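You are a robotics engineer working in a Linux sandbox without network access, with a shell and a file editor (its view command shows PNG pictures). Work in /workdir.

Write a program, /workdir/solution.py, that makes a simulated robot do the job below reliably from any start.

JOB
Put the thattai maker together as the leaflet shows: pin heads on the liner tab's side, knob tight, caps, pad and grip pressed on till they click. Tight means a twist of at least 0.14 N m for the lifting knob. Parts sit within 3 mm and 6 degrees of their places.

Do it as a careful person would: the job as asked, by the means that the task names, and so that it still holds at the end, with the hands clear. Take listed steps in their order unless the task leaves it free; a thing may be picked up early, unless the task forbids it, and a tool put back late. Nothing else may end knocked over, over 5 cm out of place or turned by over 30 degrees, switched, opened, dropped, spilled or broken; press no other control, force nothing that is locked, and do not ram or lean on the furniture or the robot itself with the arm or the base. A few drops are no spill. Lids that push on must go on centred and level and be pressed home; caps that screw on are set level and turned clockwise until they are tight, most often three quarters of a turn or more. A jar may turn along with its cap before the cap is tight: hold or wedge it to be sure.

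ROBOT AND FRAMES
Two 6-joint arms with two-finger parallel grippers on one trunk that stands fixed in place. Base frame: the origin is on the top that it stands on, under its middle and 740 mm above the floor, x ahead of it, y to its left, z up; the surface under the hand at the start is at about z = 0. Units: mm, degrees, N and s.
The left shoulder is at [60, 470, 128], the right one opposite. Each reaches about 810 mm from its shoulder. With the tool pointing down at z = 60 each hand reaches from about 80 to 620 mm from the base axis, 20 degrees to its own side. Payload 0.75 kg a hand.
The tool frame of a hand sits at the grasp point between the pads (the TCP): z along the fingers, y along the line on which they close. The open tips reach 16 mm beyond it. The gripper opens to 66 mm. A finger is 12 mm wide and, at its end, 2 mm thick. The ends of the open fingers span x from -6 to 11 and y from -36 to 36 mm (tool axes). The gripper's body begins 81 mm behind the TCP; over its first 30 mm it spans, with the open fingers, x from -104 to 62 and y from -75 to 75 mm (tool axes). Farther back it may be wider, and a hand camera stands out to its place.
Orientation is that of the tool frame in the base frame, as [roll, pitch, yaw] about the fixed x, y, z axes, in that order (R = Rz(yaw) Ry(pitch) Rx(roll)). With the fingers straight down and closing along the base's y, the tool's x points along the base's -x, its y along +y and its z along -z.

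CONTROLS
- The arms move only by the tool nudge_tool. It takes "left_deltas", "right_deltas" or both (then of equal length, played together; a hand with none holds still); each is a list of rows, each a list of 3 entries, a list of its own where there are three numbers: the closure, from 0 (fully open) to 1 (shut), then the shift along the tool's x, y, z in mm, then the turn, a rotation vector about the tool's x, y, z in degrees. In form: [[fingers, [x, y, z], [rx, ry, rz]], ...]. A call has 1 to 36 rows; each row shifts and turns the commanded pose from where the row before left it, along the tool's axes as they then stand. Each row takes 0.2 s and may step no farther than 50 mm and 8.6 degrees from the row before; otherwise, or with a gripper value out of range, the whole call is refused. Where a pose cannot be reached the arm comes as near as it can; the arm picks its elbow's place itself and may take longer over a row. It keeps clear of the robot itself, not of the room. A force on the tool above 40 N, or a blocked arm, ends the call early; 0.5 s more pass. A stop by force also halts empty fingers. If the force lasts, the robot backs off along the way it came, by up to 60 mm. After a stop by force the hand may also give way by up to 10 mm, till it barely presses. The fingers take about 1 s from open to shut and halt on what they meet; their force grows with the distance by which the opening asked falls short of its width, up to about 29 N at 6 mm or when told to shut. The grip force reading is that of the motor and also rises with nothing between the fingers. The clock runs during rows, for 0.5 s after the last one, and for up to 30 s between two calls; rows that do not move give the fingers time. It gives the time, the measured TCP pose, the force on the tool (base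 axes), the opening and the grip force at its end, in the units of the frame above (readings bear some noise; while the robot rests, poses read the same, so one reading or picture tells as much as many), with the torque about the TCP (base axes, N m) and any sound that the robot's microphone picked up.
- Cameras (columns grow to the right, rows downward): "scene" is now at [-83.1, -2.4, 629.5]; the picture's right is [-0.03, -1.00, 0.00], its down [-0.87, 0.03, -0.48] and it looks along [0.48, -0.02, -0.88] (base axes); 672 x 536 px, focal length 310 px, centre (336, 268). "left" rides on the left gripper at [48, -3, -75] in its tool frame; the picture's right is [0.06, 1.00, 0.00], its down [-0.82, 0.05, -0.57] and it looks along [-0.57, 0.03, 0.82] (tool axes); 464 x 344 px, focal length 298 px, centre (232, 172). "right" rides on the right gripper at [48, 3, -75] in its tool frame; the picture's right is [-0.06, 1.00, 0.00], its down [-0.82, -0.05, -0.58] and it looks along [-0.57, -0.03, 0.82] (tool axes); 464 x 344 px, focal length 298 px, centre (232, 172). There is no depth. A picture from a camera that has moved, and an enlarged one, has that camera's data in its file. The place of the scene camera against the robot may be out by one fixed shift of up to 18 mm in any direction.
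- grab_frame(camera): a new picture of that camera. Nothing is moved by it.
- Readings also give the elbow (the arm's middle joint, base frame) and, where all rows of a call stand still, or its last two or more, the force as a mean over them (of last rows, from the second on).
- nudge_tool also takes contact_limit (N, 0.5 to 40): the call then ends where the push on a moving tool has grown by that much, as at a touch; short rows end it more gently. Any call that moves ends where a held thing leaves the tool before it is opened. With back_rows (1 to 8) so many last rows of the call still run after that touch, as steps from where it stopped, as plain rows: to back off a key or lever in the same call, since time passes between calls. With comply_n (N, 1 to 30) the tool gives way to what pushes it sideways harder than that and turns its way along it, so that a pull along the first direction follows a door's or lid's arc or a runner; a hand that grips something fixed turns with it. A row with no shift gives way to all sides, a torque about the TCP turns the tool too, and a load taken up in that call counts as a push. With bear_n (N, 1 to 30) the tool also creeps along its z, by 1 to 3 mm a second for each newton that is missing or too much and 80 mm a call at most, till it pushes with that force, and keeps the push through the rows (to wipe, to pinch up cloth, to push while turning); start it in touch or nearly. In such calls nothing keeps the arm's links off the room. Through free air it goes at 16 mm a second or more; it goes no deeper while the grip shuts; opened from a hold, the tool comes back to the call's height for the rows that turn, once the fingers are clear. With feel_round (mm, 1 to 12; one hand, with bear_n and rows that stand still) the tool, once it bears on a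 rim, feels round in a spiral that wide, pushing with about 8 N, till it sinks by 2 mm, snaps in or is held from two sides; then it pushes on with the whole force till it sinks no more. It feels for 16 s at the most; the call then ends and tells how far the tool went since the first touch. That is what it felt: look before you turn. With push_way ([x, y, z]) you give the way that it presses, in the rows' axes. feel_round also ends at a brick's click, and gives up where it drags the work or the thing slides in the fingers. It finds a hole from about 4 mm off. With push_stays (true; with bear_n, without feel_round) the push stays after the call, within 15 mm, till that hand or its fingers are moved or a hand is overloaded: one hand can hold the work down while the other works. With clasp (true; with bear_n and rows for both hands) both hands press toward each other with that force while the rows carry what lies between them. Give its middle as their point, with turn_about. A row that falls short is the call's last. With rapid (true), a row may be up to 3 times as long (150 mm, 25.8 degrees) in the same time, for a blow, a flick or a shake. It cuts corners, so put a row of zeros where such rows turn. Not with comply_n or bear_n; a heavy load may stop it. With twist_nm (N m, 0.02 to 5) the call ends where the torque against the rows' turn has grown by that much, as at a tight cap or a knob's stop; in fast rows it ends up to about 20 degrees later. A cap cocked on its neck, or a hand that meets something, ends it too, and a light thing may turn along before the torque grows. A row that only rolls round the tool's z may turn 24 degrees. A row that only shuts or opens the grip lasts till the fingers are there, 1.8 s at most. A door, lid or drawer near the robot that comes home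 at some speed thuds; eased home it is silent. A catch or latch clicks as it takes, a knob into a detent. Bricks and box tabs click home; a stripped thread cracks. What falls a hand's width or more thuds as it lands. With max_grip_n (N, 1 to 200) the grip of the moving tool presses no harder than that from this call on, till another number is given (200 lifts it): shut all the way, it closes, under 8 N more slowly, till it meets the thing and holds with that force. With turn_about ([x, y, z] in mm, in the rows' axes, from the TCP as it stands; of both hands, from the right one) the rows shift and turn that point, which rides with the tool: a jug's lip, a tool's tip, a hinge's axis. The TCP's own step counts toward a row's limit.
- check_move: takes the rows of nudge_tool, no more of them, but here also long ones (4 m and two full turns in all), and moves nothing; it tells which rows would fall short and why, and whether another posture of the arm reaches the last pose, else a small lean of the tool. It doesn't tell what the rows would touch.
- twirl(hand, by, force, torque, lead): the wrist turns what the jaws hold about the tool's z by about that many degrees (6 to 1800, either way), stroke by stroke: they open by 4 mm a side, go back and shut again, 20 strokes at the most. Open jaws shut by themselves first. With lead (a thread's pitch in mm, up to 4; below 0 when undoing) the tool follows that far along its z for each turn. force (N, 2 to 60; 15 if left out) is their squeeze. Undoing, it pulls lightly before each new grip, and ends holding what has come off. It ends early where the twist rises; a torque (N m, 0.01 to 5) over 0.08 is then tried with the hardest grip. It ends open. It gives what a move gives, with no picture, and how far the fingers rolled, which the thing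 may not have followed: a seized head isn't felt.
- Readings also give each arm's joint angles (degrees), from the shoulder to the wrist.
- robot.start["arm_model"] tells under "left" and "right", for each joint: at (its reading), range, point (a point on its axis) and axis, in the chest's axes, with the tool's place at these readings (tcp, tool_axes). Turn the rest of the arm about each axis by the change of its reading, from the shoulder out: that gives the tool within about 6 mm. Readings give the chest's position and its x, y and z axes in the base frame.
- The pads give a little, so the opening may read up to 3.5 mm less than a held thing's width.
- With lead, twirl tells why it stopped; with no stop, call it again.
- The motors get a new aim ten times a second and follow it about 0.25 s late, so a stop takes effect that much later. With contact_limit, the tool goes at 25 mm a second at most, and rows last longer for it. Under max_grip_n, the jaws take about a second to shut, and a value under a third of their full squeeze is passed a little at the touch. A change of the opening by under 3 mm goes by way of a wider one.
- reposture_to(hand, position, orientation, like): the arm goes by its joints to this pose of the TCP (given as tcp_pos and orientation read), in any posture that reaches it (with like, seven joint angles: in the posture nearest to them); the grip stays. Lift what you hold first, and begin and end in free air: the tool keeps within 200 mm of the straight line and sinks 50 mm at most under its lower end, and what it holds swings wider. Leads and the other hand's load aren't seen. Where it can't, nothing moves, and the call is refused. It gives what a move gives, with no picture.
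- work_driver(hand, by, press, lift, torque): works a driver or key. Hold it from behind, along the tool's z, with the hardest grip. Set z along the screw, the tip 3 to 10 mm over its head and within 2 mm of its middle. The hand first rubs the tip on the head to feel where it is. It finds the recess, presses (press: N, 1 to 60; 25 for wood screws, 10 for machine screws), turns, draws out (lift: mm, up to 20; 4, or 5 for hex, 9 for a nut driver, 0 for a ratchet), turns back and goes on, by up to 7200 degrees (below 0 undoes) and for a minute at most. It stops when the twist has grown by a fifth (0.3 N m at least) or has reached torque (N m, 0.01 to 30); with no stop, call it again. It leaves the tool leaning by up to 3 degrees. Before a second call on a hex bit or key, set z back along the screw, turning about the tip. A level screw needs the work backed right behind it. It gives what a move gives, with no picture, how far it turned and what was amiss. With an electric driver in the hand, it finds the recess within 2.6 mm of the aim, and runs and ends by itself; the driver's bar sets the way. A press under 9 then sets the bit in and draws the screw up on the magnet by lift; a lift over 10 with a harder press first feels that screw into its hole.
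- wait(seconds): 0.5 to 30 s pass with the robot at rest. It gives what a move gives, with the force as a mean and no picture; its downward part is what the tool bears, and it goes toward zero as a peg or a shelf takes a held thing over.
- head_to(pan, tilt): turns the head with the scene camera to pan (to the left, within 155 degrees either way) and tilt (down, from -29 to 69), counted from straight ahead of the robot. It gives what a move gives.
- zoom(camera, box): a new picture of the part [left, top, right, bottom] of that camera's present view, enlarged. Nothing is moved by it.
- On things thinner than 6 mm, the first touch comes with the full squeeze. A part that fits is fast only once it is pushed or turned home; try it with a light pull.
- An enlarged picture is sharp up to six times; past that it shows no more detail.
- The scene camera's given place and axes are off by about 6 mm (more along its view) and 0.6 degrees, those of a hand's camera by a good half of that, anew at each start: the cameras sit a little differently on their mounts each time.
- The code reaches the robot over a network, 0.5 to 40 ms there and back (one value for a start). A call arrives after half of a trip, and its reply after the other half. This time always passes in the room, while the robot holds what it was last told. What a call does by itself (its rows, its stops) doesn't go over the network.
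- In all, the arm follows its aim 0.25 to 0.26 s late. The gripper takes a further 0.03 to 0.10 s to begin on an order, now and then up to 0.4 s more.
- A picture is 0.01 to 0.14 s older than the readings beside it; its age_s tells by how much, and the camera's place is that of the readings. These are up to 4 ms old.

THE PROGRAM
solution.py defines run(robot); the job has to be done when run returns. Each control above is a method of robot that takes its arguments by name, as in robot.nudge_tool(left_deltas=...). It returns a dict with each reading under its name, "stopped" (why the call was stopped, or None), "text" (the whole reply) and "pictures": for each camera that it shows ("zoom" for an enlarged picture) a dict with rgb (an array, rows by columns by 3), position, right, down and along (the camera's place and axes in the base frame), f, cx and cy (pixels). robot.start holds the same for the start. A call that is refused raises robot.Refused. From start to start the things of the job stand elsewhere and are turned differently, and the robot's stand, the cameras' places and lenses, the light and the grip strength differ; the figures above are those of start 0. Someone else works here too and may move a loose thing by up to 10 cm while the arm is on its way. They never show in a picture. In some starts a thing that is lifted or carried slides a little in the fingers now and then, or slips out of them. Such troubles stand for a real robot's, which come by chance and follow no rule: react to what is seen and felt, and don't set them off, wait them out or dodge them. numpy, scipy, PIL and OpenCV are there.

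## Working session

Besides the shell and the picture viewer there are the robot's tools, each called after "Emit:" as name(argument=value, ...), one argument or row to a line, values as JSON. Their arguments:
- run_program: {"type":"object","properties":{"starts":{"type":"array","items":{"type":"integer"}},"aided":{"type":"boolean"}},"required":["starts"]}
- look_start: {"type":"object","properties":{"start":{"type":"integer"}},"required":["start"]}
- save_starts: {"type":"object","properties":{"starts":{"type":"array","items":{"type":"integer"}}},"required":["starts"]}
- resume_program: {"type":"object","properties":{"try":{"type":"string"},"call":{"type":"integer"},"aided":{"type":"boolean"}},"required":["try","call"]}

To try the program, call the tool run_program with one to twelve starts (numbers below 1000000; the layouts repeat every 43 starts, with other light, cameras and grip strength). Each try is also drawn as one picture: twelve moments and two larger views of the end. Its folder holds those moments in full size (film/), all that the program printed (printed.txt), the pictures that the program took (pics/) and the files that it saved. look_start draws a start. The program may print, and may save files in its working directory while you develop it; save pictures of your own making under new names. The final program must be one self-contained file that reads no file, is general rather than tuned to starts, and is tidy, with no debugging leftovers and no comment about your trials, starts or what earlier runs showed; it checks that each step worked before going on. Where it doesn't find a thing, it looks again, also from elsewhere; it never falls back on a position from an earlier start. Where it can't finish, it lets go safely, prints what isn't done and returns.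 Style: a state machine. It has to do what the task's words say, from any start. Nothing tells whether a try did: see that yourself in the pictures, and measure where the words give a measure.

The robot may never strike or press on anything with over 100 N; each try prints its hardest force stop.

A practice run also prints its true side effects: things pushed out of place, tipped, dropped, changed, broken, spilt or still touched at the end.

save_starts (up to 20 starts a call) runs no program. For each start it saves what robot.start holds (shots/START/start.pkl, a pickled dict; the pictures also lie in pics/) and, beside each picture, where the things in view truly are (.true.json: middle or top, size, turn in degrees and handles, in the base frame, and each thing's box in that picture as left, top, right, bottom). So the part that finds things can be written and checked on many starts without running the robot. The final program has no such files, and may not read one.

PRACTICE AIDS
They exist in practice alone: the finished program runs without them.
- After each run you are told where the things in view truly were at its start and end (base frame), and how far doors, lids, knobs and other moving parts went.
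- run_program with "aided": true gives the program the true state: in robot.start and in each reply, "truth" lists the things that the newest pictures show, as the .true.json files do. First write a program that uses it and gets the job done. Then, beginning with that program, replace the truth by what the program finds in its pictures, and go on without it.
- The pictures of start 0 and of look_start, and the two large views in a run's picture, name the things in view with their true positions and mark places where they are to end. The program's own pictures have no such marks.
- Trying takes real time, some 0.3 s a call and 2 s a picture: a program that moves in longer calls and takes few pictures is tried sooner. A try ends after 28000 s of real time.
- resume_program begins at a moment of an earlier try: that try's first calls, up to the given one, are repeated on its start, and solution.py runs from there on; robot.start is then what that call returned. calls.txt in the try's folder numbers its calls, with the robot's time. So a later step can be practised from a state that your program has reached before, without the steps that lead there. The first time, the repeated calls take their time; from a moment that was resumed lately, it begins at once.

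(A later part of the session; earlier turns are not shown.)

```bash
cd /workdir && ls runs/006*/pics
```

```text
000_left.json
000_left.png
000_right.json
000_right.png
000_scene.json
000_scene.png
002_scene.json
002_scene.png
003_zoom.json
003_zoom.png
004_zoom.json
004_zoom.png
005_zoom.json
005_zoom.png
006_zoom.json
006_zoom.png
007_zoom.json
007_zoom.png
008_zoom.json
008_zoom.png
009_zoom.json
009_zoom.png
010_zoom.json
010_zoom.png
011_zoom.json
011_zoom.png
012_zoom.json
012_zoom.png
013_zoom.json
013_zoom.png
014_zoom.json
014_zoom.png
015_zoom.json
015_zoom.png
```

View /workdir/runs/006_start16/pics/003_zoom.png

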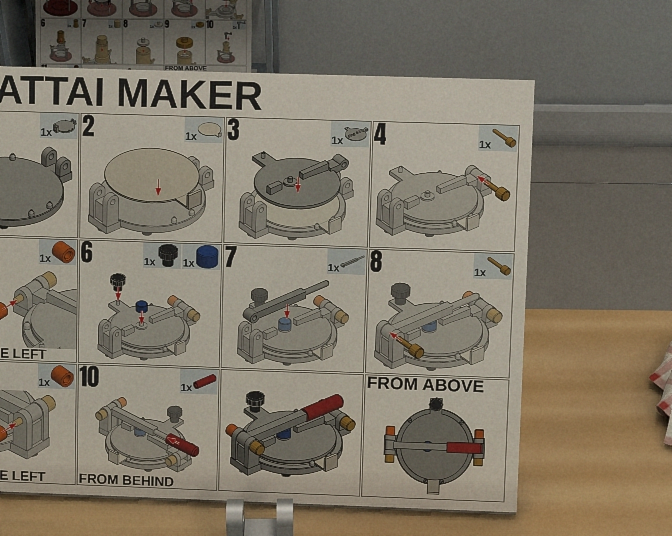

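```bash
cd /workdir && cat > tools/mont.py <<'E'
import sys
from PIL import Image, ImageDraw
def mont(files,out,cols,scale=1.0,rot=0):
    ims=[Image.open(f).convert('RGB') for f in files]
    if rot: ims=[i.rotate(rot) for i in ims]
    ims=[i.resize((int(i.width*scale),int(i.height*scale)),Image.LANCZOS) for i in ims]
    w=max(i.width for i in ims);h=max(i.height for i in ims)
    W=Image.new('RGB',(w*cols,h*((len(ims)+cols-1)//cols)))
    for k,i in enumerate(ims):
        ImageDraw.Draw(i).text((3,3),files[k].split('/')[-1],fill=(255,255,0))
        W.paste(i,((k%cols)*w,(k//cols)*h))
    W.save(out)
if __name__=='__main__':
    mont(sys.argv[5:],sys.argv[1],int(sys.argv[2]),float(sys.argv[3]),int(sys.argv[4]))
E
cat > solution.py <<'E'
import numpy as np
from scipy.spatial.transform import Rotation as Rot
def R_of(o): return Rot.from_euler('xyz',o,degrees=True).as_matrix()
class Arm:
    def __init__(s,robot,side):
        s.r=robot;s.side=side;s.p=np.array(robot.start[side+'_tcp_pos'],float);s.R=R_of(robot.start[side+'_orientation']);s.g=0
    def rows(s,p,R,step=40,astep=8):
        rv=Rot.from_matrix(s.R.T@R).as_rotvec(degrees=True)
        n=int(max(1,np.ceil(np.linalg.norm(p-s.p)/step),np.ceil(np.linalg.norm(rv)/astep)))
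        rows=[];Rc=s.R
        for i in range(n):
            rows.append([s.g,(Rc.T@(p-s.p)/n).tolist(),(rv/n).tolist()])
            Rc=Rc@Rot.from_rotvec(rv/n,degrees=True).as_matrix()
        return rows
    def go(s,p,R):
        p=np.array(p,float)
        r=s.r.nudge_tool(**{s.side+'_deltas':s.rows(p,R)})
        s.p=p;s.R=R
        print(s.side,p,r[s.side+'_tcp_pos'],np.round(Rot.from_matrix(R.T@R_of(r[s.side+'_orientation'])).as_rotvec(degrees=True),1),r[s.side+'_wrist_force'],r[s.side+'_joint angles'],r['stopped'],list(r['pictures']))
        return r
def down(yaw,pitch=0):
    return Rot.from_euler('z',yaw,degrees=True).as_matrix()@np.diag([-1.,1,-1])@Rot.from_euler('y',pitch,degrees=True).as_matrix()
def run(robot):
    A=Arm(robot,'right')
    r=A.go([490,0,230],down(0,-25))
    print(r['text'])
    r=robot.grab_frame(camera='right')
    print(r['text'])
    for j in range(3):
        for i in range(3):
            robot.zoom(camera='right',box=[20+i*130,j*90,20+i*130+160,j*90+120])
    r=A.go([490,0,150],down(0,-25))
    r=robot.grab_frame(camera='right')
    for j in range(2):
        for i in range(3):
            robot.zoom(camera='right',box=[20+i*130,j*90,20+i*130+160,j*90+120])
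    r=A.go([400,-300,250],down(0,0))
    robot.head_to(pan=0,tilt=58)
    r=robot.grab_frame(camera='scene');p=r['pictures']['scene']
    for t in r['truth']:
        d=np.array(t['centre'])-p['position']
        u=p['cx']+p['f']*d@p['right']/(d@p['along']); v=p['cy']+p['f']*d@p['down']/(d@p['along'])
        u=int(u);v=int(v)
        robot.zoom(camera='scene',box=[u-56,v-45,u+56,v+45])
E
```

```text
(no output)
```

Emit:
run_program(
  starts=[16],
  aided=true,
)

```text
start 16: the program ran to its end; ended at 8 s after 35 calls; force stops 0; side effects: none; picture: runs/007_start16/film.png
truly, at the start (base frame, mm): hinged base middle [398.0, 38.0, 47.0], turned 92.0 degrees; liner disc middle [412.0, -323.0, 24.0], turned -82.0 degrees; top plate middle [418.0, 317.0, 23.0], turned 24.0 degrees; lever arm middle [276.0, -218.0, 32.0], turned 177.0 degrees; hinge pin middle [209.0, -164.0, 32.0], turned 87.0 degrees; hinge pin middle [202.0, -274.0, 32.0], turned 87.0 degrees; pressure pad middle [173.0, 318.0, 7.0], turned 47.0 degrees; lifting knob middle [244.0, 192.0, 26.0], turned -53.0 degrees; hand grip middle [233.0, 262.0, 34.0], turned -93.0 degrees; pin cap middle [271.0, 143.0, 32.0], turned -93.0 degrees; pin cap middle [216.0, 146.0, 32.0], turned -93.0 degrees; checked cloth middle [649.0, -349.0, 16.0], its own corners [[683.0, -314.0, 1.0], [625.0, -250.0, 3.0], [592.0, -419.0, 7.0], [747.0, -433.0, 1.0]], 29% lying open; teal parts board middle [339.0, 20.0, 16.0], turned -93.0 degrees
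truly, at the end (base frame, mm): hinged base middle [398.0, 38.0, 47.0], turned 92.0 degrees; liner disc middle [412.0, -323.0, 24.0], turned -82.0 degrees; top plate middle [418.0, 317.0, 23.0], turned 24.0 degrees; lever arm middle [276.0, -218.0, 32.0], turned 177.0 degrees; hinge pin middle [209.0, -164.0, 32.0], turned 87.0 degrees; hinge pin middle [202.0, -274.0, 32.0], turned 87.0 degrees; pressure pad middle [173.0, 318.0, 7.0], turned 47.0 degrees; lifting knob middle [244.0, 192.0, 26.0], turned -53.0 degrees; hand grip middle [233.0, 262.0, 34.0], turned -93.0 degrees; pin cap middle [271.0, 143.0, 32.0], turned -93.0 degrees; pin cap middle [216.0, 146.0, 32.0], turned -93.0 degrees; checked cloth middle [649.0, -349.0, 16.0], its own corners [[683.0, -314.0, 1.0], [625.0, -250.0, 3.0], [592.0, -419.0, 7.0], [747.0, -433.0, 1.0]], 29% lying open; teal parts board middle [339.0, 20.0, 16.0], turned -93.0 degrees
right [490.   0. 230.] [478.1, -61.1, 221.1] [ 0.7  3.7 -0.5] [-3.4, -5.0, -0.9] [49.9, 49.1, 0.0, 15.7, -16.9, 101.2, 44.2] None []
clock: 2.9
left_tcp_pos: [332.1, 317.4, 294.7]
left_orientation: [179.6, -0.5, 179.9]
left_wrist_force: [0.3, -1.0, 1.5]
left_moment: [0.09, 0.13, 0.0]
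left_width: 66.0
left_grip_force: 0.1
left_joint angles: [29.4, -7.4, 0.0, 85.6, -0.1, 102.5, 29.1]
left_elbow: [78.0, 459.8, 433.1]
right_tcp_pos: [478.1, -61.1, 221.1]
right_orientation: [-179.1, 21.3, -179.5]
right_wrist_force: [-3.4, -5.0, -0.9]
right_moment: [0.21, -0.07, 0.05]
right_width: 66.0
right_grip_force: 0.0
right_joint angles: [49.9, 49.1, 0.0, 15.7, -16.9, 101.2, 44.2]
right_elbow: [231.0, -267.0, 280.1]
right hand out of reach, approached as far as the arm can: row 11 (row 11: the arm is stretched; short by 25.0 mm and 1.0 degrees)
right joints allow a turn about the tool's z of: [130.0, -220.0]
chest position: [-0.1, -0.1, 128.0]
chest axes: [[1.0, 0.0, 0.0], [0.0, 1.0, 0.0], [0.0, 0.0, 1.0]]
head pan, tilt: [-1.8, 49.0]
taken
right [490.   0. 150.] [474.5, -64.1, 129.8] [ 1.4  4.3 -0.6] [10.9, 12.5, 1.6] [50.0, 39.2, 0.0, 51.9, -17.1, 76.9, 51.9] None []
right [ 400. -300.  250.] [392.4, -361.4, 249.7] [0.7 3.4 0.3] [7.3, 2.6, 2.3] [17.8, 0.6, 0.0, 85.3, 0.4, 97.6, 18.1] None []
```

```bash
cd /workdir && cat runs/007*/printed.txt; ls runs/007*/pics | grep png | tr '\n' ' '
```

```text
right [490.   0. 230.] [478.1, -61.1, 221.1] [ 0.7  3.7 -0.5] [-3.4, -5.0, -0.9] [49.9, 49.1, 0.0, 15.7, -16.9, 101.2, 44.2] None []
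clock: 2.9
left_tcp_pos: [332.1, 317.4, 294.7]
left_orientation: [179.6, -0.5, 179.9]
left_wrist_force: [0.3, -1.0, 1.5]
left_moment: [0.09, 0.13, 0.0]
left_width: 66.0
left_grip_force: 0.1
left_joint angles: [29.4, -7.4, 0.0, 85.6, -0.1, 102.5, 29.1]
left_elbow: [78.0, 459.8, 433.1]
right_tcp_pos: [478.1, -61.1, 221.1]
right_orientation: [-179.1, 21.3, -179.5]
right_wrist_force: [-3.4, -5.0, -0.9]
right_moment: [0.21, -0.07, 0.05]
right_width: 66.0
right_grip_force: 0.0
right_joint angles: [49.9, 49.1, 0.0, 15.7, -16.9, 101.2, 44.2]
right_elbow: [231.0, -267.0, 280.1]
right hand out of reach, approached as far as the arm can: row 11 (row 11: the arm is stretched; short by 25.0 mm and 1.0 degrees)
right joints allow a turn about the tool's z of: [130.0, -220.0]
chest position: [-0.1, -0.1, 128.0]
chest axes: [[1.0, 0.0, 0.0], [0.0, 1.0, 0.0], [0.0, 0.0, 1.0]]
head pan, tilt: [-1.8, 49.0]
taken
right [490.   0. 150.] [474.5, -64.1, 129.8] [ 1.4  4.3 -0.6] [10.9, 12.5, 1.6] [50.0, 39.2, 0.0, 51.9, -17.1, 76.9, 51.9] None []
right [ 400. -300.  250.] [392.4, -361.4, 249.7] [0.7 3.4 0.3] [7.3, 2.6, 2.3] [17.8, 0.6, 0.0, 85.3, 0.4, 97.6, 18.1] None []
000_left.png 000_right.png 000_scene.png 002_right.png 003_zoom.png 004_zoom.png 005_zoom.png 006_zoom.png 007_zoom.png 008_zoom.png 009_zoom.png 010_zoom.png 011_zoom.png 013_right.png 014_zoom.png 015_zoom.png 016_zoom.png 017_zoom.png 018_zoom.png 019_zoom.png 023_scene.png 024_zoom.png 025_zoom.png 026_zoom.png 027_zoom.png 028_zoom.png 029_zoom.png 030_zoom.png 031_zoom.png 032_zoom.png 033_zoom.png 034_zoom.png 035_zoom.png 036_zoom.png 
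```

```bash
cd /workdir && d=runs/007_start16/pics; python3 tools/mont.py pics/m.png 2 1.5 180 $d/002_right.png $d/013_right.png;  python3 tools/mont.py pics/m2.png 3 1 180 $d/011_zoom.png $d/010_zoom.png $d/009_zoom.png $d/008_zoom.png $d/007_zoom.png $d/006_zoom.png $d/005_zoom.png $d/004_zoom.png $d/003_zoom.png; python3 tools/mont.py pics/m3.png 3 1 0 $d/02[4-9]_zoom.png $d/03[1-3]_zoom.png
```

```text
(no output)
```

View /workdir/pics/m2.png

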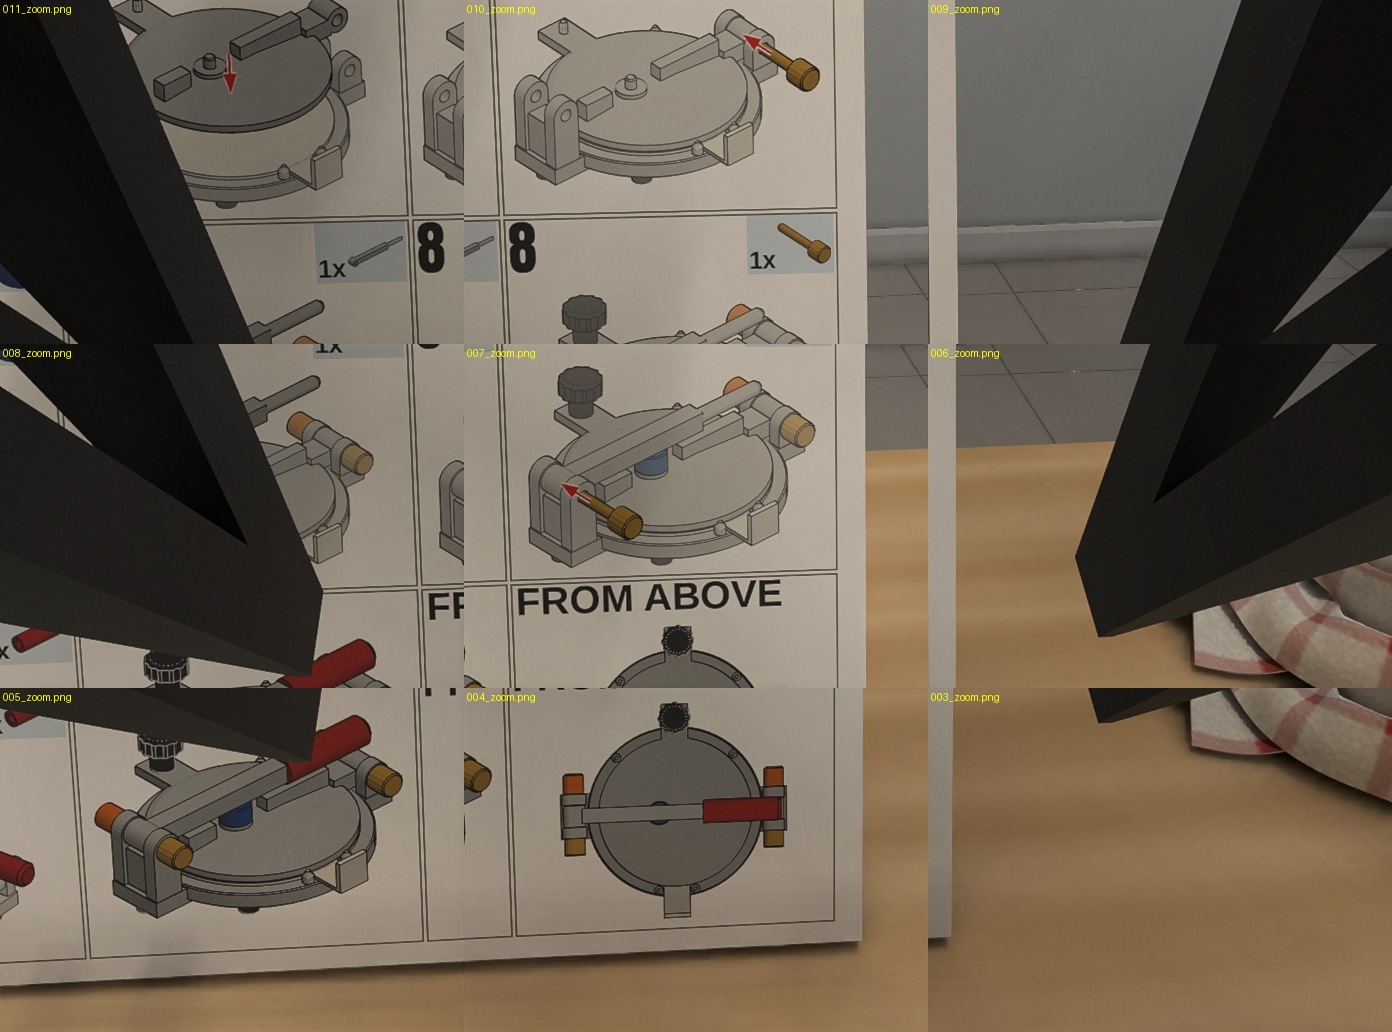

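View /workdir/pics/m3.png

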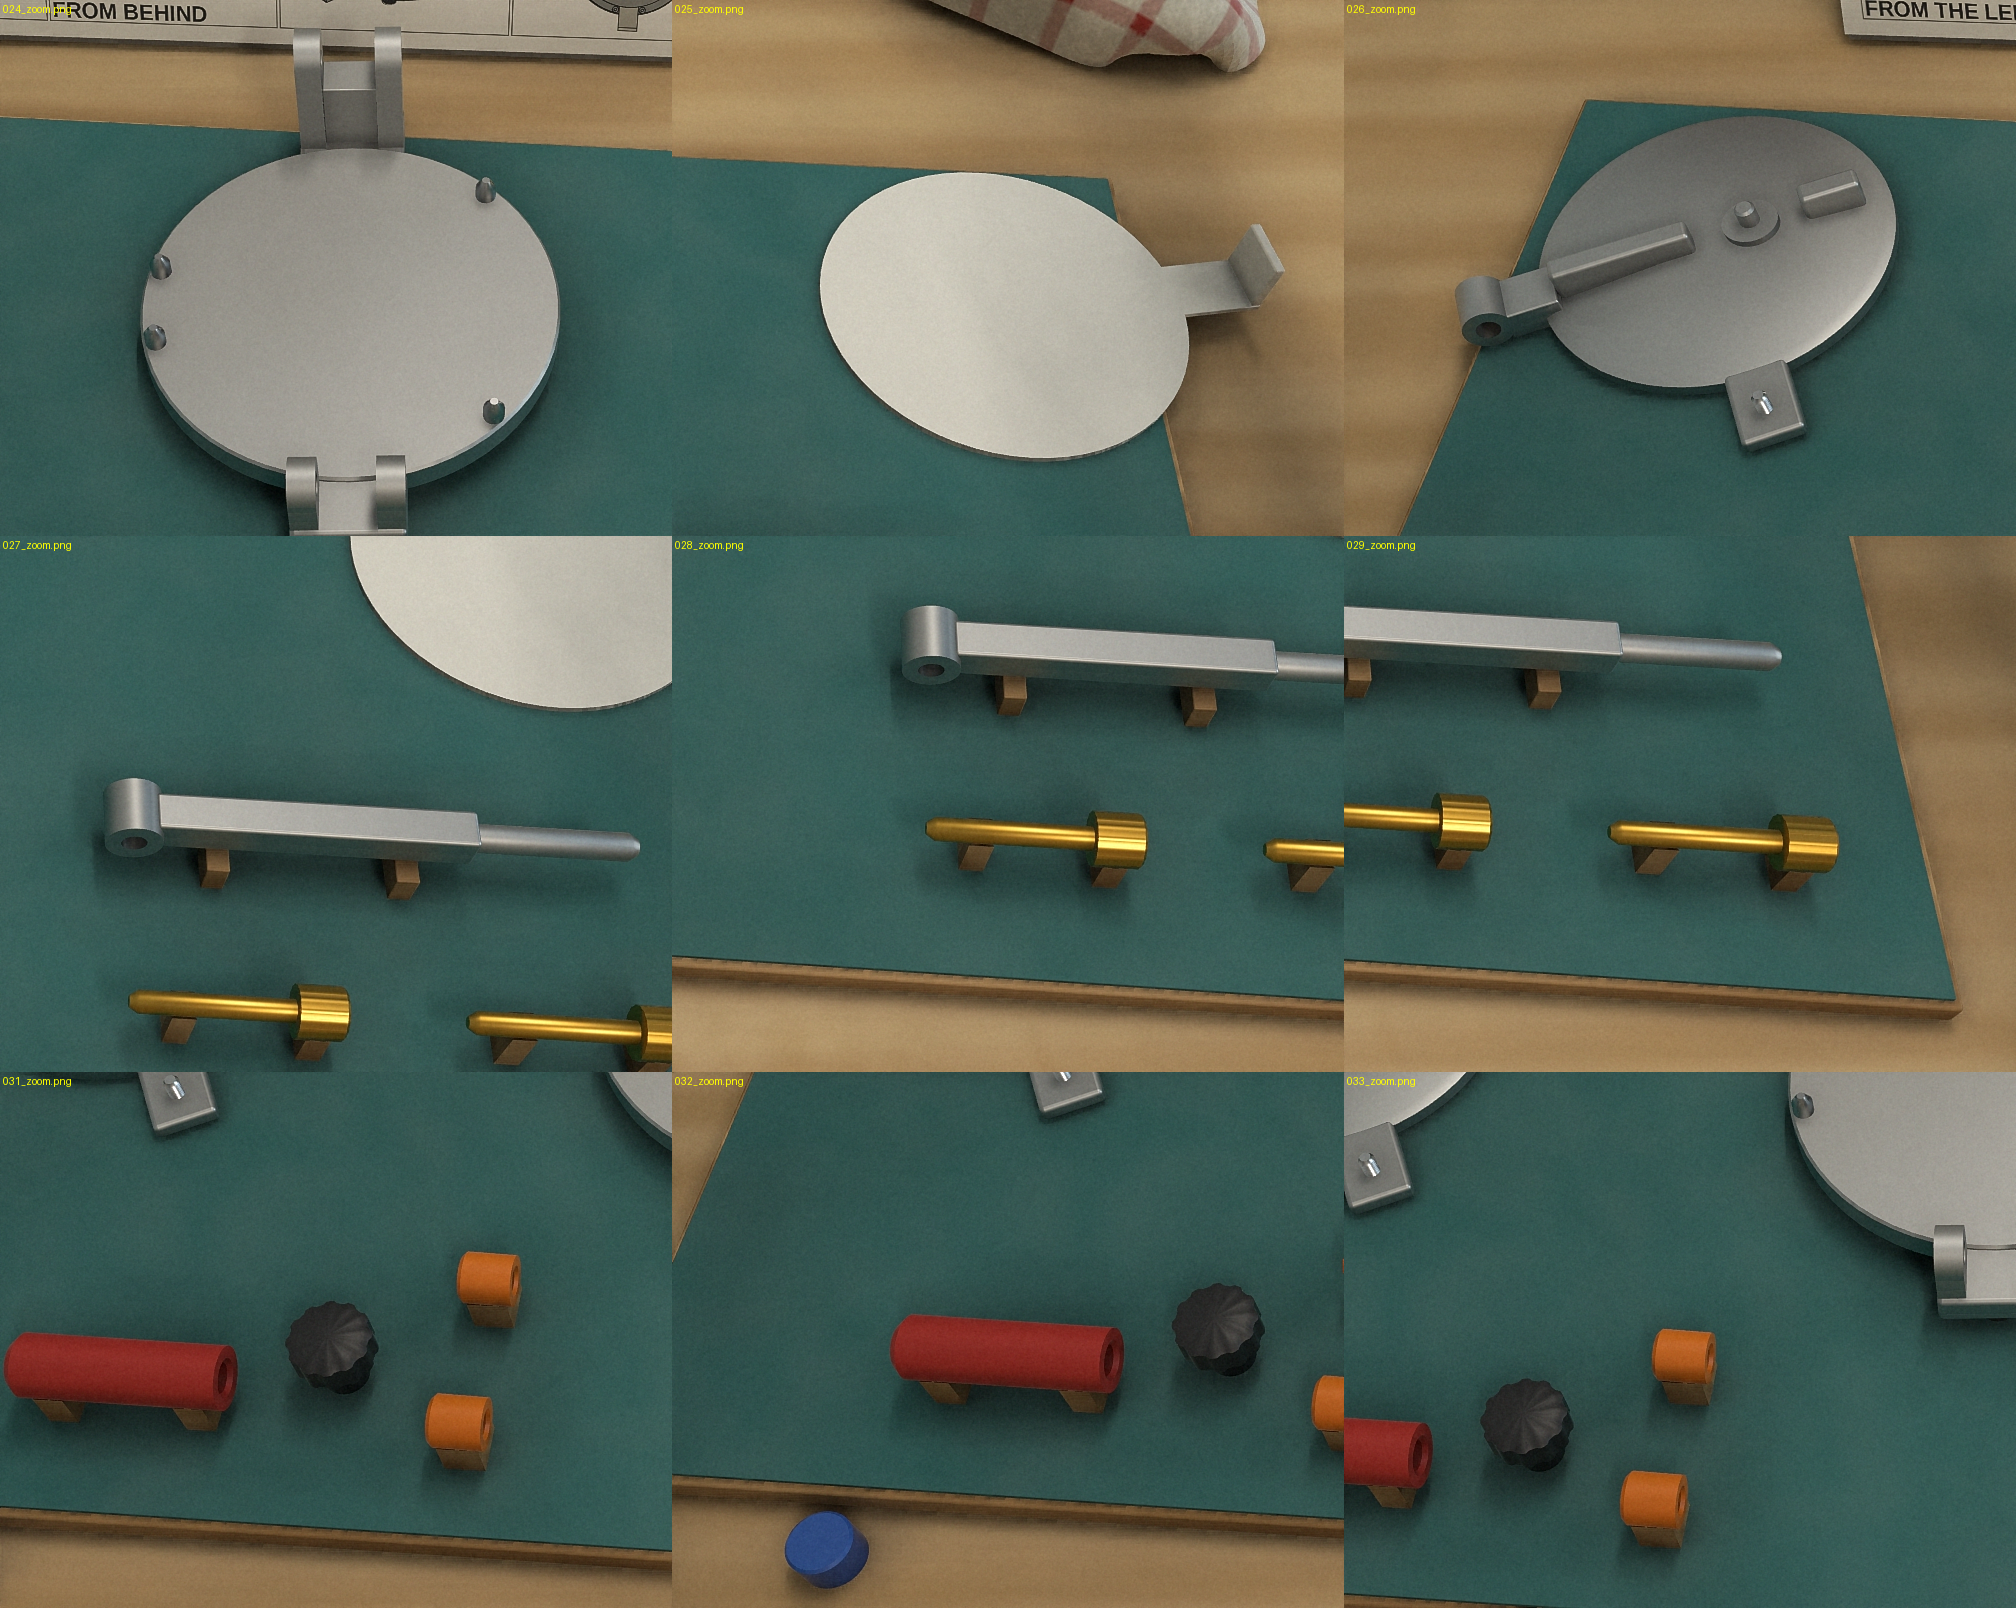

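```bash
cd /workdir && mkdir -p src exp && cat > src/10_kin.py <<'E'
import numpy as np
import cv2
from scipy import ndimage
from scipy.spatial.transform import Rotation

# ---------------------------------------------------------------- geometry

EX, EY, EZ = np.eye(3)


def vec(*xyz):
    return np.array(xyz, float)


def unit(v):
    v = np.asarray(v, float)
    return v / max(np.linalg.norm(v), 1e-12)


def wrap(angle):
    return (angle + 180.0) % 360.0 - 180.0


def rot(rotvec):
    """Rotation matrix of a rotation vector in degrees."""
    return cv2.Rodrigues(np.radians(np.asarray(rotvec, float)))[0]


def rotvec(matrix):
    return Rotation.from_matrix(matrix[:3, :3]).as_rotvec(degrees=True)


def pose(position=(0, 0, 0), rotation=None):
    T = np.eye(4)
    T[:3, 3] = position
    if rotation is not None:
        T[:3, :3] = rotation
    return T


def inv(T):
    return pose(-T[:3, :3].T @ T[:3, 3], T[:3, :3].T)


def apply(T, points):
    return np.asarray(points, float) @ T[:3, :3].T + T[:3, 3]


def shifted(T, shift):
    return pose(T[:3, 3] + shift, T[:3, :3])


def blend(A, B, share):
    turn = rotvec(A[:3, :3].T @ B[:3, :3])
    return pose(A[:3, 3] + share * (B[:3, 3] - A[:3, 3]), A[:3, :3] @ rot(share * turn))


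def gap(A, B):
    """Distance in mm and angle in degrees between two poses."""
    return np.linalg.norm(A[:3, 3] - B[:3, 3]), np.linalg.norm(rotvec(A[:3, :3].T @ B[:3, :3]))


def heading(v):
    return float(np.degrees(np.arctan2(v[1], v[0])))


def angle_between(a, b):
    return float(np.degrees(np.arccos(np.clip(unit(a) @ unit(b), -1, 1))))


def hand_axes(facing, lean=0.0):
    """Tool axes, fingers down, camera looking along the heading `facing`, tips leaning that way."""
    return rot(EZ * facing) @ np.diag([-1.0, 1.0, -1.0]) @ rot(EY * -lean)


# ---------------------------------------------------------------- arm kinematics

UPPER_ARM, ELBOW_OFFSET, FOREARM, HAND = np.hypot(300.0, 60.0), np.degrees(np.arctan2(60.0, 300.0)), 300.0, 199.8
JOINT_RANGE = np.array([[-175, 175], [-104, 70], [18, 178], [-175, 175], [-105, 126], [-175, 175]], float)


class Kinematics:
    """Waist, shoulder, elbow and a spherical wrist; the left arm's angles mirror the right one's."""

    def __init__(self, side):
        self.mirror = 1.0 if side == "right" else -1.0
        self.shoulder = vec(60, -470 * self.mirror, 128)

    def chain(self, q):
        """The tool pose, and a point and the axis of each joint."""
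        m = self.mirror
        waist = rot(EZ * m * q[0])
        elbow = self.shoulder + waist @ rot(EY * (q[1] + ELBOW_OFFSET)) @ EZ * UPPER_ARM
        fore = waist @ rot(EY * (q[1] + q[2]))
        wrist = elbow + fore[:, 2] * FOREARM
        rolled = fore @ rot(EZ * m * q[3])
        tool = rolled @ rot(EY * q[4]) @ rot(EZ * m * q[5])
        points = np.array([self.shoulder, self.shoulder, elbow, wrist, wrist, wrist])
        axes = np.array([m * EZ, waist[:, 1], waist[:, 1], m * fore[:, 2], rolled[:, 1], m * tool[:, 2]])
        return pose(wrist + tool[:, 2] * HAND, tool), points, axes

    def forward(self, q):
        return self.chain(q)[0]

    def jacobian(self, q):
        """Tool shift (mm) and turn (degrees) in base axes for one degree of each joint."""
        T, points, axes = self.chain(q)
        return np.vstack([np.radians(np.cross(axes, T[:3, 3] - points)).T, axes.T])

    def inverse(self, T, flipped=False):
        """Joint angles for a tool pose, or None if the wrist is out of reach."""
        m = self.mirror
        w = T[:3, 3] - T[:3, 2] * HAND - self.shoulder
        span = np.linalg.norm(w)
        cos_bend = (span ** 2 - UPPER_ARM ** 2 - FOREARM ** 2) / (2 * UPPER_ARM * FOREARM)
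        if abs(cos_bend) > 1:
            return None
        bend = np.arccos(cos_bend)
        upper = np.arctan2(np.hypot(w[0], w[1]), w[2]) - np.arctan2(FOREARM * np.sin(bend), UPPER_ARM + FOREARM * cos_bend)
        waist, shoulder, elbow = heading(w), np.degrees(upper) - ELBOW_OFFSET, np.degrees(bend) + ELBOW_OFFSET
        M = (rot(EZ * waist) @ rot(EY * (shoulder + elbow))).T @ T[:3, :3]
        pitch = np.degrees(np.arccos(np.clip(M[2, 2], -1, 1)))
        roll, twist = heading(M[:, 2]), heading((-M[2, 0], M[2, 1]))
        if flipped:
            roll, pitch, twist = wrap(roll + 180), -pitch, wrap(twist + 180)
        return vec(m * waist, shoulder, elbow, m * roll, pitch, m * twist)
E
cat > /tmp/t.py <<'E'
exec(open('/workdir/src/10_kin.py').read())
import pickle
np.set_printoptions(precision=2,suppress=True,linewidth=200)
for i in [0,1,8,12,16,25,33]:
    d=pickle.load(open(f'/workdir/shots/{i}/start.pkl','rb'))
    for s in ['left','right']:
        K=Kinematics(s); q=np.array(d['arm_model'][s]['at'])[[0,1,3,4,5,6]]
        T=pose(d[s+'_tcp_pos'],Rotation.from_euler('xyz',d[s+'_orientation'],degrees=True).as_matrix())
        print(i,s,T[:3,3],K.forward(q)[:3,3]-T[:3,3],K.forward(q)[:3,3]-d['arm_model'][s]['tcp'],K.inverse(T)-q, d['chest position'],d['arm_model'][s]['point'][1])
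E
python3 /tmp/t.py
cat > exp/e1.py <<'E'
import pickle,time
np.set_printoptions(precision=2,suppress=True,linewidth=200)
def rd(r,s): return pose(r[s+'_tcp_pos'],Rotation.from_euler('xyz',r[s+'_orientation'],degrees=True).as_matrix())
LOG=[]
class A0:
    def __init__(s,robot,side):
        s.r=robot;s.side=side;s.K=Kinematics(side);s.cmd=rd(robot.start,side);s.g=0
    def go(s,T,step=40,astep=8,hold=0,tag='',**kw):
        d,a=gap(s.cmd,T);n=int(max(1,np.ceil(d/step),np.ceil(a/astep)))
        rows=[];P=s.cmd
        for i in range(n):
            N=blend(s.cmd,T,(i+1)/n);D=inv(P)@N;P=N
            rows.append([s.g,D[:3,3].tolist(),rotvec(D).tolist()])
        rows+=[[s.g,[0,0,0],[0,0,0]]]*hold
        for i in range(0,len(rows),36):
            r=s.r.nudge_tool(**{s.side+'_deltas':rows[i:i+36]},**kw)
        s.cmd=T
        s.log(r,tag)
        if r['stopped'] or 'reach' in r['text']: print('STOP',tag,r['stopped'],[l for l in r['text'].split('\n') if 'reach' in l])
        return r
    def log(s,r,tag):
        LOG.append(dict(side=s.side,tag=tag,cmd=s.cmd.copy(),T=rd(r,s.side),F=r[s.side+'_wrist_force'],M=r[s.side+'_moment'],q=r[s.side+'_joint angles'],t=r['clock'],w=r[s.side+'_width']))
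E
cat > exp/e1m.py <<'E'
def run(robot):
    t0=time.time()
    A=A0(robot,'right')
    A.go(A.cmd,tag='zero')
    A.log(robot.wait(seconds=2),'wait')
    T=pose((330,-100,170),hand_axes(90,20))
    A.go(T,tag='go')
    for i in range(3): A.log(robot.wait(seconds=1+3*i),'wait')
    q0=A.K.inverse(T)
    seq=list(np.arange(0,3.01,.3))+list(np.arange(2.7,-3.01,-.3))+list(np.arange(-2.7,0.01,.3))
    for s in seq: A.go(A.K.forward(q0+s*vec(1,1,-1,1,1,1)),tag='sweep')
    for i in range(3): A.log(robot.wait(seconds=1+3*i),'wait')
    print('t',time.time()-t0)
    robot.head_to(pan=0,tilt=50)
    for f in [90,180,0]:
        T=pose((330,-100,200),hand_axes(f,0))
        A.go(T,tag='go')
        robot.zoom(camera='scene',box=[290,100,510,280])
    pickle.dump(LOG,open('log.pkl','wb'))
    print('t',time.time()-t0)
E
cat src/10_kin.py exp/e1.py exp/e1m.py > solution.py
```

```text
0 left [274.1 316.5 349.5] [ 0.27 -0.14  0.05] [  0.27  -0.24 128.05] [ 0.04 -0.1   0.11 -0.04 -0.08  0.05] [0.0, 0.2, 128.2] [60.0, 470.0, 0.0]
0 right [288.4  -9.6 234.6] [ 0.35  0.4  -0.28] [  0.05   0.3  127.62] [ 0.02 -0.2   0.32 -0.01 -0.1   0.1 ] [0.0, 0.2, 128.2] [60.0, -470.0, 0.0]
1 left [296.3 295.7 326.3] [ 0.36 -0.21 -0.04] [  0.26  -0.31 127.96] [ 0.04 -0.08  0.07 -0.04  0.01  0.07] [-0.2, -0.1, 127.9] [60.0, 470.0, 0.0]
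1 right [ 395.6 -470.5  203.5] [ 0.32  0.04 -0.15] [  0.32   0.04 127.95] [ 0.02 -0.13  0.12 -0.05 -0.09  0.11] [-0.2, -0.1, 127.9] [60.0, -470.0, 0.0]
8 left [285.5 422.3 333.8] [ 0.37 -0.13 -0.03] [  0.37  -0.13 128.07] [ 0.   -0.12  0.09 -0.02 -0.06  0.07] [0.1, -0.0, 127.9] [60.0, 470.0, 0.0]
8 right [ 395.8 -470.3  203.3] [ 0.27 -0.17  0.07] [  0.37   0.03 127.97] [ 0.05 -0.06  0.08 -0.03 -0.04  0.14] [0.1, -0.0, 127.9] [60.0, -470.0, 0.0]
12 left [269.8 320.6 363.6] [ 0.15 -0.27 -0.13] [  0.25  -0.27 127.97] [-0.01 -0.08  0.05 -0.03 -0.04  0.05] [-0.1, 0.0, 128.0] [60.0, 470.0, 0.0]
12 right [ 395.6 -468.8  203.7] [ 0.42 -0.2  -0.1 ] [  0.42   0.   127.9 ] [ 0.04 -0.09  0.08 -0.02 -0.    0.09] [-0.1, 0.0, 128.0] [60.0, -470.0, 0.0]
16 left [332.1 317.5 294.7] [ 0.19 -0.25 -0.18] [  0.29  -0.25 127.92] [ 0.03 -0.09  0.06 -0.09 -0.03  0.1 ] [-0.1, -0.1, 128.0] [60.0, 470.0, 0.0]
16 right [ 395.5 -469.7  203.4] [ 0.38  0.16 -0.  ] [  0.38   0.06 127.9 ] [-0.01 -0.09  0.1  -0.03 -0.04  0.09] [-0.1, -0.1, 128.0] [60.0, -470.0, 0.0]
25 left [347.1 368.2 310.9] [ 0.36 -0.24 -0.11] [  0.36  -0.14 127.99] [-0.03 -0.14  0.13  0.01 -0.09 -0.01] [0.0, 0.0, 128.0] [60.0, 470.0, 0.0]
25 right [ 395.4 -471.   203.3] [ 0.31 -0.07 -0.16] [  0.41   0.03 127.94] [-0.01 -0.11  0.09  0.04 -0.05  0.07] [0.0, 0.0, 128.0] [60.0, -470.0, 0.0]
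33 left [335.4 410.3 275. ] [ 0.37 -0.17  0.08] [  0.37  -0.07 127.98] [-0.04 -0.13  0.14  0.03 -0.09  0.02] [-0.1, 0.1, 127.9] [60.0, 470.0, 0.0]
33 right [ 395.6 -470.8  203.6] [ 0.24 -0.01 -0.04] [  0.34  -0.01 127.96] [ 0.03 -0.06  0.07 -0.05 -0.03  0.06] [-0.1, 0.1, 127.9] [60.0, -470.0, 0.0]
```

Emit:
run_program(
  starts=[39,4,27],
  aided=true,
)

```text
start 39: the program ran to its end; ended at 73 s after 57 calls; force stops 0; side effects: none; picture: runs/008_start39/film.png
truly, at the start (base frame, mm): hinged base middle [368.0, -41.0, 47.0], turned -84.0 degrees; liner disc middle [385.0, -285.0, 24.0], turned -90.0 degrees; top plate middle [375.0, 235.0, 23.0], turned -90.0 degrees; lever arm middle [255.0, -261.0, 32.0], turned 180.0 degrees; hinge pin middle [185.0, -211.0, 32.0], turned 90.0 degrees; hinge pin middle [185.0, -321.0, 32.0], turned 90.0 degrees; pressure pad middle [125.0, 358.0, 7.0], turned 20.0 degrees; lifting knob middle [111.0, 51.0, 14.0], turned 20.0 degrees; hand grip middle [185.0, 216.0, 34.0], turned -90.0 degrees; pin cap middle [230.0, 99.0, 32.0], turned -90.0 degrees; pin cap middle [175.0, 99.0, 32.0], turned -90.0 degrees; teal parts board middle [305.0, -20.0, 16.0], turned -90.0 degrees; thattai maker leaflet middle [613.0, 6.0, 133.0], turned -91.0 degrees
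truly, at the end (base frame, mm): hinged base middle [368.0, -41.0, 47.0], turned -84.0 degrees; liner disc middle [385.0, -285.0, 24.0], turned -90.0 degrees; top plate middle [375.0, 235.0, 23.0], turned -90.0 degrees; lever arm middle [255.0, -261.0, 32.0], turned 180.0 degrees; hinge pin middle [185.0, -211.0, 32.0], turned 90.0 degrees; hinge pin middle [185.0, -321.0, 32.0], turned 90.0 degrees; pressure pad middle [125.0, 358.0, 7.0], turned 20.0 degrees; lifting knob middle [111.0, 51.0, 14.0], turned 20.0 degrees; hand grip middle [185.0, 216.0, 34.0], turned -90.0 degrees; pin cap middle [230.0, 99.0, 32.0], turned -90.0 degrees; pin cap middle [175.0, 99.0, 32.0], turned -90.0 degrees; teal parts board middle [305.0, -20.0, 16.0], turned -90.0 degrees; thattai maker leaflet middle [613.0, 6.0, 133.0], turned -91.0 degrees; checked cloth middle [599.0, -399.0, 16.0], its own corners [[633.0, -364.0, 1.0], [575.0, -300.0, 3.0], [542.0, -469.0, 7.0], [697.0, -483.0, 1.0]], 29% lying open
t 33.74120473861694
t 42.64012813568115

start 4: the program ran to its end; ended at 75 s after 57 calls; force stops 0; side effects: none; picture: runs/008_start4/film.png
truly, at the start (base frame, mm): hinged base middle [366.0, -19.0, 47.0], turned -91.0 degrees; liner disc middle [400.0, -297.0, 24.0], turned -1.0 degrees; top plate middle [418.0, 240.0, 23.0], turned 85.0 degrees; lever arm middle [292.0, -259.0, 32.0], turned 179.0 degrees; hinge pin middle [223.0, -207.0, 32.0], turned 89.0 degrees; hinge pin middle [221.0, -317.0, 32.0], turned 89.0 degrees; pressure pad middle [128.0, 210.0, 7.0], turned 3.0 degrees; lifting knob middle [136.0, 320.0, 14.0], turned -122.0 degrees; hand grip middle [233.0, 220.0, 34.0], turned -91.0 degrees; pin cap middle [275.0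, 102.0, 32.0], turned -91.0 degrees; pin cap middle [220.0, 103.0, 32.0], turned -91.0 degrees; teal parts board middle [347.0, -19.0, 16.0], turned -91.0 degrees; thattai maker leaflet middle [656.0, 4.0, 133.0], turned -93.0 degrees
truly, at the end (base frame, mm): hinged base middle [366.0, -19.0, 47.0], turned -91.0 degrees; liner disc middle [400.0, -297.0, 24.0], turned -1.0 degrees; top plate middle [418.0, 240.0, 23.0], turned 85.0 degrees; lever arm middle [292.0, -259.0, 32.0], turned 179.0 degrees; hinge pin middle [223.0, -207.0, 32.0], turned 89.0 degrees; hinge pin middle [221.0, -317.0, 32.0], turned 89.0 degrees; pressure pad middle [128.0, 210.0, 7.0], turned 3.0 degrees; lifting knob middle [136.0, 320.0, 14.0], turned -122.0 degrees; hand grip middle [233.0, 220.0, 34.0], turned -91.0 degrees; pin cap middle [275.0, 102.0, 32.0], turned -91.0 degrees; pin cap middle [220.0, 103.0, 32.0], turned -91.0 degrees; teal parts board middle [347.0, -19.0, 16.0], turned -91.0 degrees; thattai maker leaflet middle [656.0, 4.0, 133.0], turned -93.0 degrees; checked cloth middle [649.0, -349.0, 16.0], its own corners [[683.0, -314.0, 1.0], [625.0, -250.0, 3.0], [592.0, -419.0, 7.0], [747.0, -433.0, 1.0]], 29% lying open
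t 33.784305810928345
t 42.38681602478027

start 27: the program ran to its end; ended at 74 s after 57 calls; force stops 0; side effects: none; picture: runs/008_start27/film.png
truly, at the start (base frame, mm): hinged base middle [310.0, -42.0, 47.0], turned -90.0 degrees; liner disc middle [370.0, -307.0, 24.0], turned -90.0 degrees; top plate middle [362.0, 214.0, 23.0], turned -90.0 degrees; lever arm middle [240.0, -282.0, 32.0], turned 180.0 degrees; hinge pin middle [170.0, -232.0, 32.0], turned 89.0 degrees; hinge pin middle [170.0, -342.0, 32.0], turned 89.0 degrees; pressure pad middle [364.0, 90.0, 19.0], turned -112.0 degrees; lifting knob middle [83.0, 228.0, 14.0], turned -90.0 degrees; hand grip middle [172.0, 195.0, 34.0], turned -90.0 degrees; pin cap middle [217.0, 78.0, 32.0], turned -90.0 degrees; pin cap middle [162.0, 78.0, 32.0], turned -90.0 degrees; teal parts board middle [291.0, -41.0, 16.0], turned -90.0 degrees; thattai maker leaflet middle [603.0, 65.0, 133.0], turned -85.0 degrees
truly, at the end (base frame, mm): hinged base middle [310.0, -42.0, 47.0], turned -90.0 degrees; liner disc middle [370.0, -307.0, 24.0], turned -90.0 degrees; top plate middle [362.0, 214.0, 23.0], turned -90.0 degrees; lever arm middle [240.0, -282.0, 32.0], turned 180.0 degrees; hinge pin middle [170.0, -232.0, 32.0], turned 89.0 degrees; hinge pin middle [170.0, -342.0, 32.0], turned 89.0 degrees; pressure pad middle [364.0, 90.0, 19.0], turned -112.0 degrees; lifting knob middle [83.0, 228.0, 14.0], turned -90.0 degrees; hand grip middle [172.0, 195.0, 34.0], turned -90.0 degrees; pin cap middle [217.0, 78.0, 32.0], turned -90.0 degrees; pin cap middle [162.0, 78.0, 32.0], turned -90.0 degrees; teal parts board middle [291.0, -41.0, 16.0], turned -90.0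 degrees; thattai maker leaflet middle [603.0, 65.0, 133.0], turned -85.0 degrees; checked cloth middle [599.0, -399.0, 16.0], its own corners [[633.0, -364.0, 1.0], [575.0, -300.0, 3.0], [542.0, -469.0, 7.0], [697.0, -483.0, 1.0]], 29% lying open
t 33.026299476623535
t 41.90160393714905
```

```bash
cd /workdir; ls runs runs/008*; cat > /tmp/t.py <<'E'
exec(open('/workdir/src/10_kin.py').read())
import pickle,glob
np.set_printoptions(precision=2,suppress=True,linewidth=200)
L=pickle.load(open(glob.glob('/workdir/runs/008*/**/log.pkl',recursive=True)[0],'rb'))
K=Kinematics('right')
q0=K.inverse(L[2]['cmd'])
for l in L:
    qc=K.inverse(l['cmd']);q=K.inverse(l['T']);J=K.jacobian(q)
    tau=np.degrees(J[:3].T)@np.array(l['F'])/1000+J[3:].T@np.array(l['M'])
    print(l['tag'][:2],round((qc-q0)[0],1),q-qc,tau)
E
python3 /tmp/t.py
```

```text
runs:
004_start16
005_start16
006_start16
007_start16
008_start27
008_start39
008_start4

runs/008_start27:
calls.txt
film
film.png
log.pkl
pics
printed.txt
solution.py

runs/008_start39:
calls.txt
film
film.png
log.pkl
pics
printed.txt
solution.py

runs/008_start4:
calls.txt
film
film.png
log.pkl
pics
printed.txt
solution.py
ze 6.9 [ 0.01  0.11 -0.18  0.    0.07  0.01] [ 0.08 -1.3  -1.65  0.07 -1.02 -0.03]
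wa 6.9 [ 0.02  0.08 -0.1   0.    0.02  0.02] [ 0.43 -0.78 -1.21  0.22 -0.85 -0.  ]
go 0.0 [ 0.08  0.73 -0.23 -0.    0.03  0.05] [-0.56 -0.14 -3.05  0.08 -2.    0.  ]
wa 0.0 [ 0.07  0.64 -0.08  0.14 -0.04  0.06] [ 0.02 -0.22 -2.9   0.25 -1.84 -0.01]
wa 0.0 [ 0.03  0.52  0.03  0.23 -0.09 -0.01] [-0.19  0.17 -1.94  0.08 -1.35 -0.02]
wa 0.0 [ 0.02  0.38  0.08  0.14 -0.07  0.04] [-0.04  0.42 -0.89  0.   -0.73 -0.04]
sw -0.0 [-0.01  0.34  0.16  0.24 -0.16 -0.04] [-0.03  0.57 -0.9   0.04 -0.84 -0.02]
sw 0.3 [-0.14  0.02  0.35 -0.08 -0.06 -0.05] [ 0.27  1.08  1.88 -0.23  0.72 -0.05]
sw 0.6 [-0.29 -0.24  0.56  0.07 -0.32 -0.2 ] [ 0.16 -0.09 -0.25  0.01 -0.01 -0.04]
sw 0.9 [-0.17 -0.53  0.64 -0.26 -0.29 -0.41] [ 0.29  0.68  2.45 -0.28  1.31 -0.05]
sw 1.2 [-0.02 -0.67  0.62 -0.3  -0.19 -0.08] [-0.14  0.86  2.9  -0.5   1.51 -0.07]
sw 1.5 [-0.13 -0.74  0.63 -0.29 -0.16 -0.22] [ 0.38  1.06  3.11 -0.34  1.61 -0.04]
sw 1.8 [-0.1  -0.68  0.59 -0.25 -0.19 -0.16] [ 0.25  0.67  2.63 -0.37  1.49 -0.09]
sw 2.1 [-0.25 -0.55  0.51 -0.02 -0.11 -0.26] [ 0.5   1.02  2.78 -0.29  1.39 -0.06]
sw 2.4 [-0.4  -0.67  0.68  0.08 -0.28 -0.41] [ 0.3   0.46  2.64 -0.4   1.52 -0.09]
sw 2.7 [-0.42 -0.72  0.72  0.06 -0.35 -0.36] [ 0.31  0.74  2.6  -0.36  1.41 -0.05]
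sw 3.0 [-0.13 -0.54  0.45 -0.22 -0.02 -0.34] [ 0.12  0.63  2.45 -0.32  1.36 -0.02]
sw 2.7 [ 0.16 -0.24  0.14  0.    0.08 -0.03] [-0.   -0.57 -0.81  0.19 -0.17  0.01]
sw 2.4 [-0.07  0.11 -0.24  0.31  0.46 -0.12] [ 0.16  0.64  0.92 -0.04  0.32  0.03]
sw 2.1 [-0.02  0.33 -0.3   0.41  0.32 -0.23] [-0.23 -0.32 -2.13  0.32 -1.26  0.04]
sw 1.8 [-0.08  0.64 -0.3   0.61  0.38 -0.39] [-0.45 -0.44 -2.37  0.18 -1.34  0.  ]
sw 1.5 [ 0.1   0.84 -0.35  0.2   0.18 -0.04] [-0.67  0.03 -2.74  0.17 -1.85  0.04]
sw 1.2 [-0.04  0.7  -0.06  0.51  0.09 -0.4 ] [-0.69  0.17 -2.61  0.13 -1.81  0.04]
sw 0.9 [ 0.05  0.62 -0.12  0.09  0.18 -0.06] [-0.31 -0.05 -2.93  0.31 -1.93  0.01]
sw 0.6 [-0.03  0.59  0.01  0.31  0.03 -0.3 ] [-0.28 -0.53 -3.05  0.36 -1.8   0.06]
sw 0.3 [-0.21  0.88 -0.26  0.52  0.39 -0.51] [-0.55 -0.05 -2.86  0.19 -1.92  0.03]
sw -0.0 [-0.06  0.71  0.07  0.51 -0.07 -0.26] [-0.14 -0.12 -2.94  0.35 -1.9   0.03]
sw -0.3 [ 0.11  0.86 -0.26  0.35  0.29 -0.13] [-0.15  0.01 -2.45  0.29 -1.62  0.03]
sw -0.6 [ 0.02  0.6   0.22  0.59 -0.15 -0.03] [-0.98  0.01 -2.44  0.01 -1.72  0.08]
sw -0.9 [ 0.03  0.86 -0.09  0.39  0.29  0.03] [-0.34  0.59 -1.84  0.16 -1.5   0.05]
sw -1.2 [-0.16  0.9  -0.32  0.56  0.37 -0.22] [-0.48 -0.21 -2.82  0.19 -1.77  0.07]
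sw -1.5 [-0.07  0.95 -0.41  0.43  0.42 -0.11] [-0.17 -0.18 -2.85  0.29 -1.81  0.  ]
sw -1.8 [-0.07  0.62  0.01  0.51  0.06 -0.38] [-0.5   0.12 -2.97  0.24 -2.    0.07]
sw -2.1 [ 0.1   0.74 -0.1   0.22  0.03 -0.13] [-0.47  0.21 -2.47  0.12 -1.7   0.  ]
sw -2.4 [ 0.1   0.85 -0.32  0.36  0.29  0.26] [-0.5   0.04 -2.75  0.12 -2.04  0.04]
sw -2.7 [ 0.13  0.69 -0.21  0.3   0.37  0.19] [-0.41  0.05 -2.89  0.22 -1.89  0.06]
sw -3.0 [ 0.14  0.67 -0.24  0.2   0.57  0.22] [-0.14  0.14 -2.69  0.28 -1.77  0.06]
sw -2.7 [-0.15  0.4   0.11 -0.03 -0.2  -0.19] [-0.47 -0.39 -2.84 -0.02 -1.68 -0.06]
sw -2.4 [-0.24  0.1   0.42  0.13 -0.47 -0.4 ] [-0.29  0.28 -0.78 -0.13 -0.84 -0.05]
sw -2.1 [-0.12 -0.22  0.73 -0.09 -0.31 -0.16] [ 0.03  1.09  2.   -0.24  0.78 -0.02]
sw -1.8 [-0.23 -0.51  1.    0.15 -0.48 -0.42] [-0.01  0.75  1.58 -0.29  0.72 -0.08]
sw -1.5 [-0.31 -0.74  0.97  0.15 -0.3  -0.4 ] [ 0.07  0.55  2.61 -0.37  1.46 -0.05]
sw -1.2 [-0.41 -0.52  0.55  0.18 -0.03 -0.53] [ 0.46  0.97  3.05 -0.21  1.57 -0.04]
sw -0.9 [-0.23 -0.84  0.85  0.07 -0.24 -0.27] [ 0.27  0.48  2.19 -0.23  1.19 -0.04]
sw -0.6 [-0.21 -0.8   1.    0.14 -0.35 -0.19] [ 0.25  0.7   2.66 -0.27  1.41 -0.03]
sw -0.3 [-0.06 -0.98  1.13 -0.11 -0.55 -0.17] [ 0.05  0.27  1.38 -0.15  0.92 -0.01]
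sw -0.0 [-0.25 -0.9   1.14  0.11 -0.6  -0.34] [ 0.56  0.48  2.62 -0.23  1.55 -0.09]
wa -0.0 [-0.23 -0.85  1.03  0.12 -0.52 -0.41] [ 0.28  0.39  2.23 -0.24  1.27 -0.07]
wa -0.0 [-0.24 -0.77  0.92  0.2  -0.55 -0.44] [ 0.02  0.13  1.46 -0.28  0.87 -0.08]
wa -0.0 [-0.14 -0.64  0.67  0.05 -0.28 -0.16] [ 0.13  0.07  1.46 -0.05  0.9   0.02]
go 5.7 [-0.05 -1.17  1.47  0.41 -0.87 -0.04] [ 0.15  0.29  2.47  0.1   1.78 -0.  ]
go 5.7 [-0.07 -0.36  0.35  0.18 -0.24  0.13] [0.06 0.14 1.29 0.   0.89 0.05]
go 5.7 [-0.02 -0.36  0.37  0.04 -0.24 -0.42] [ 0.01 -0.6  -1.07 -0.05 -0.56 -0.02]
```

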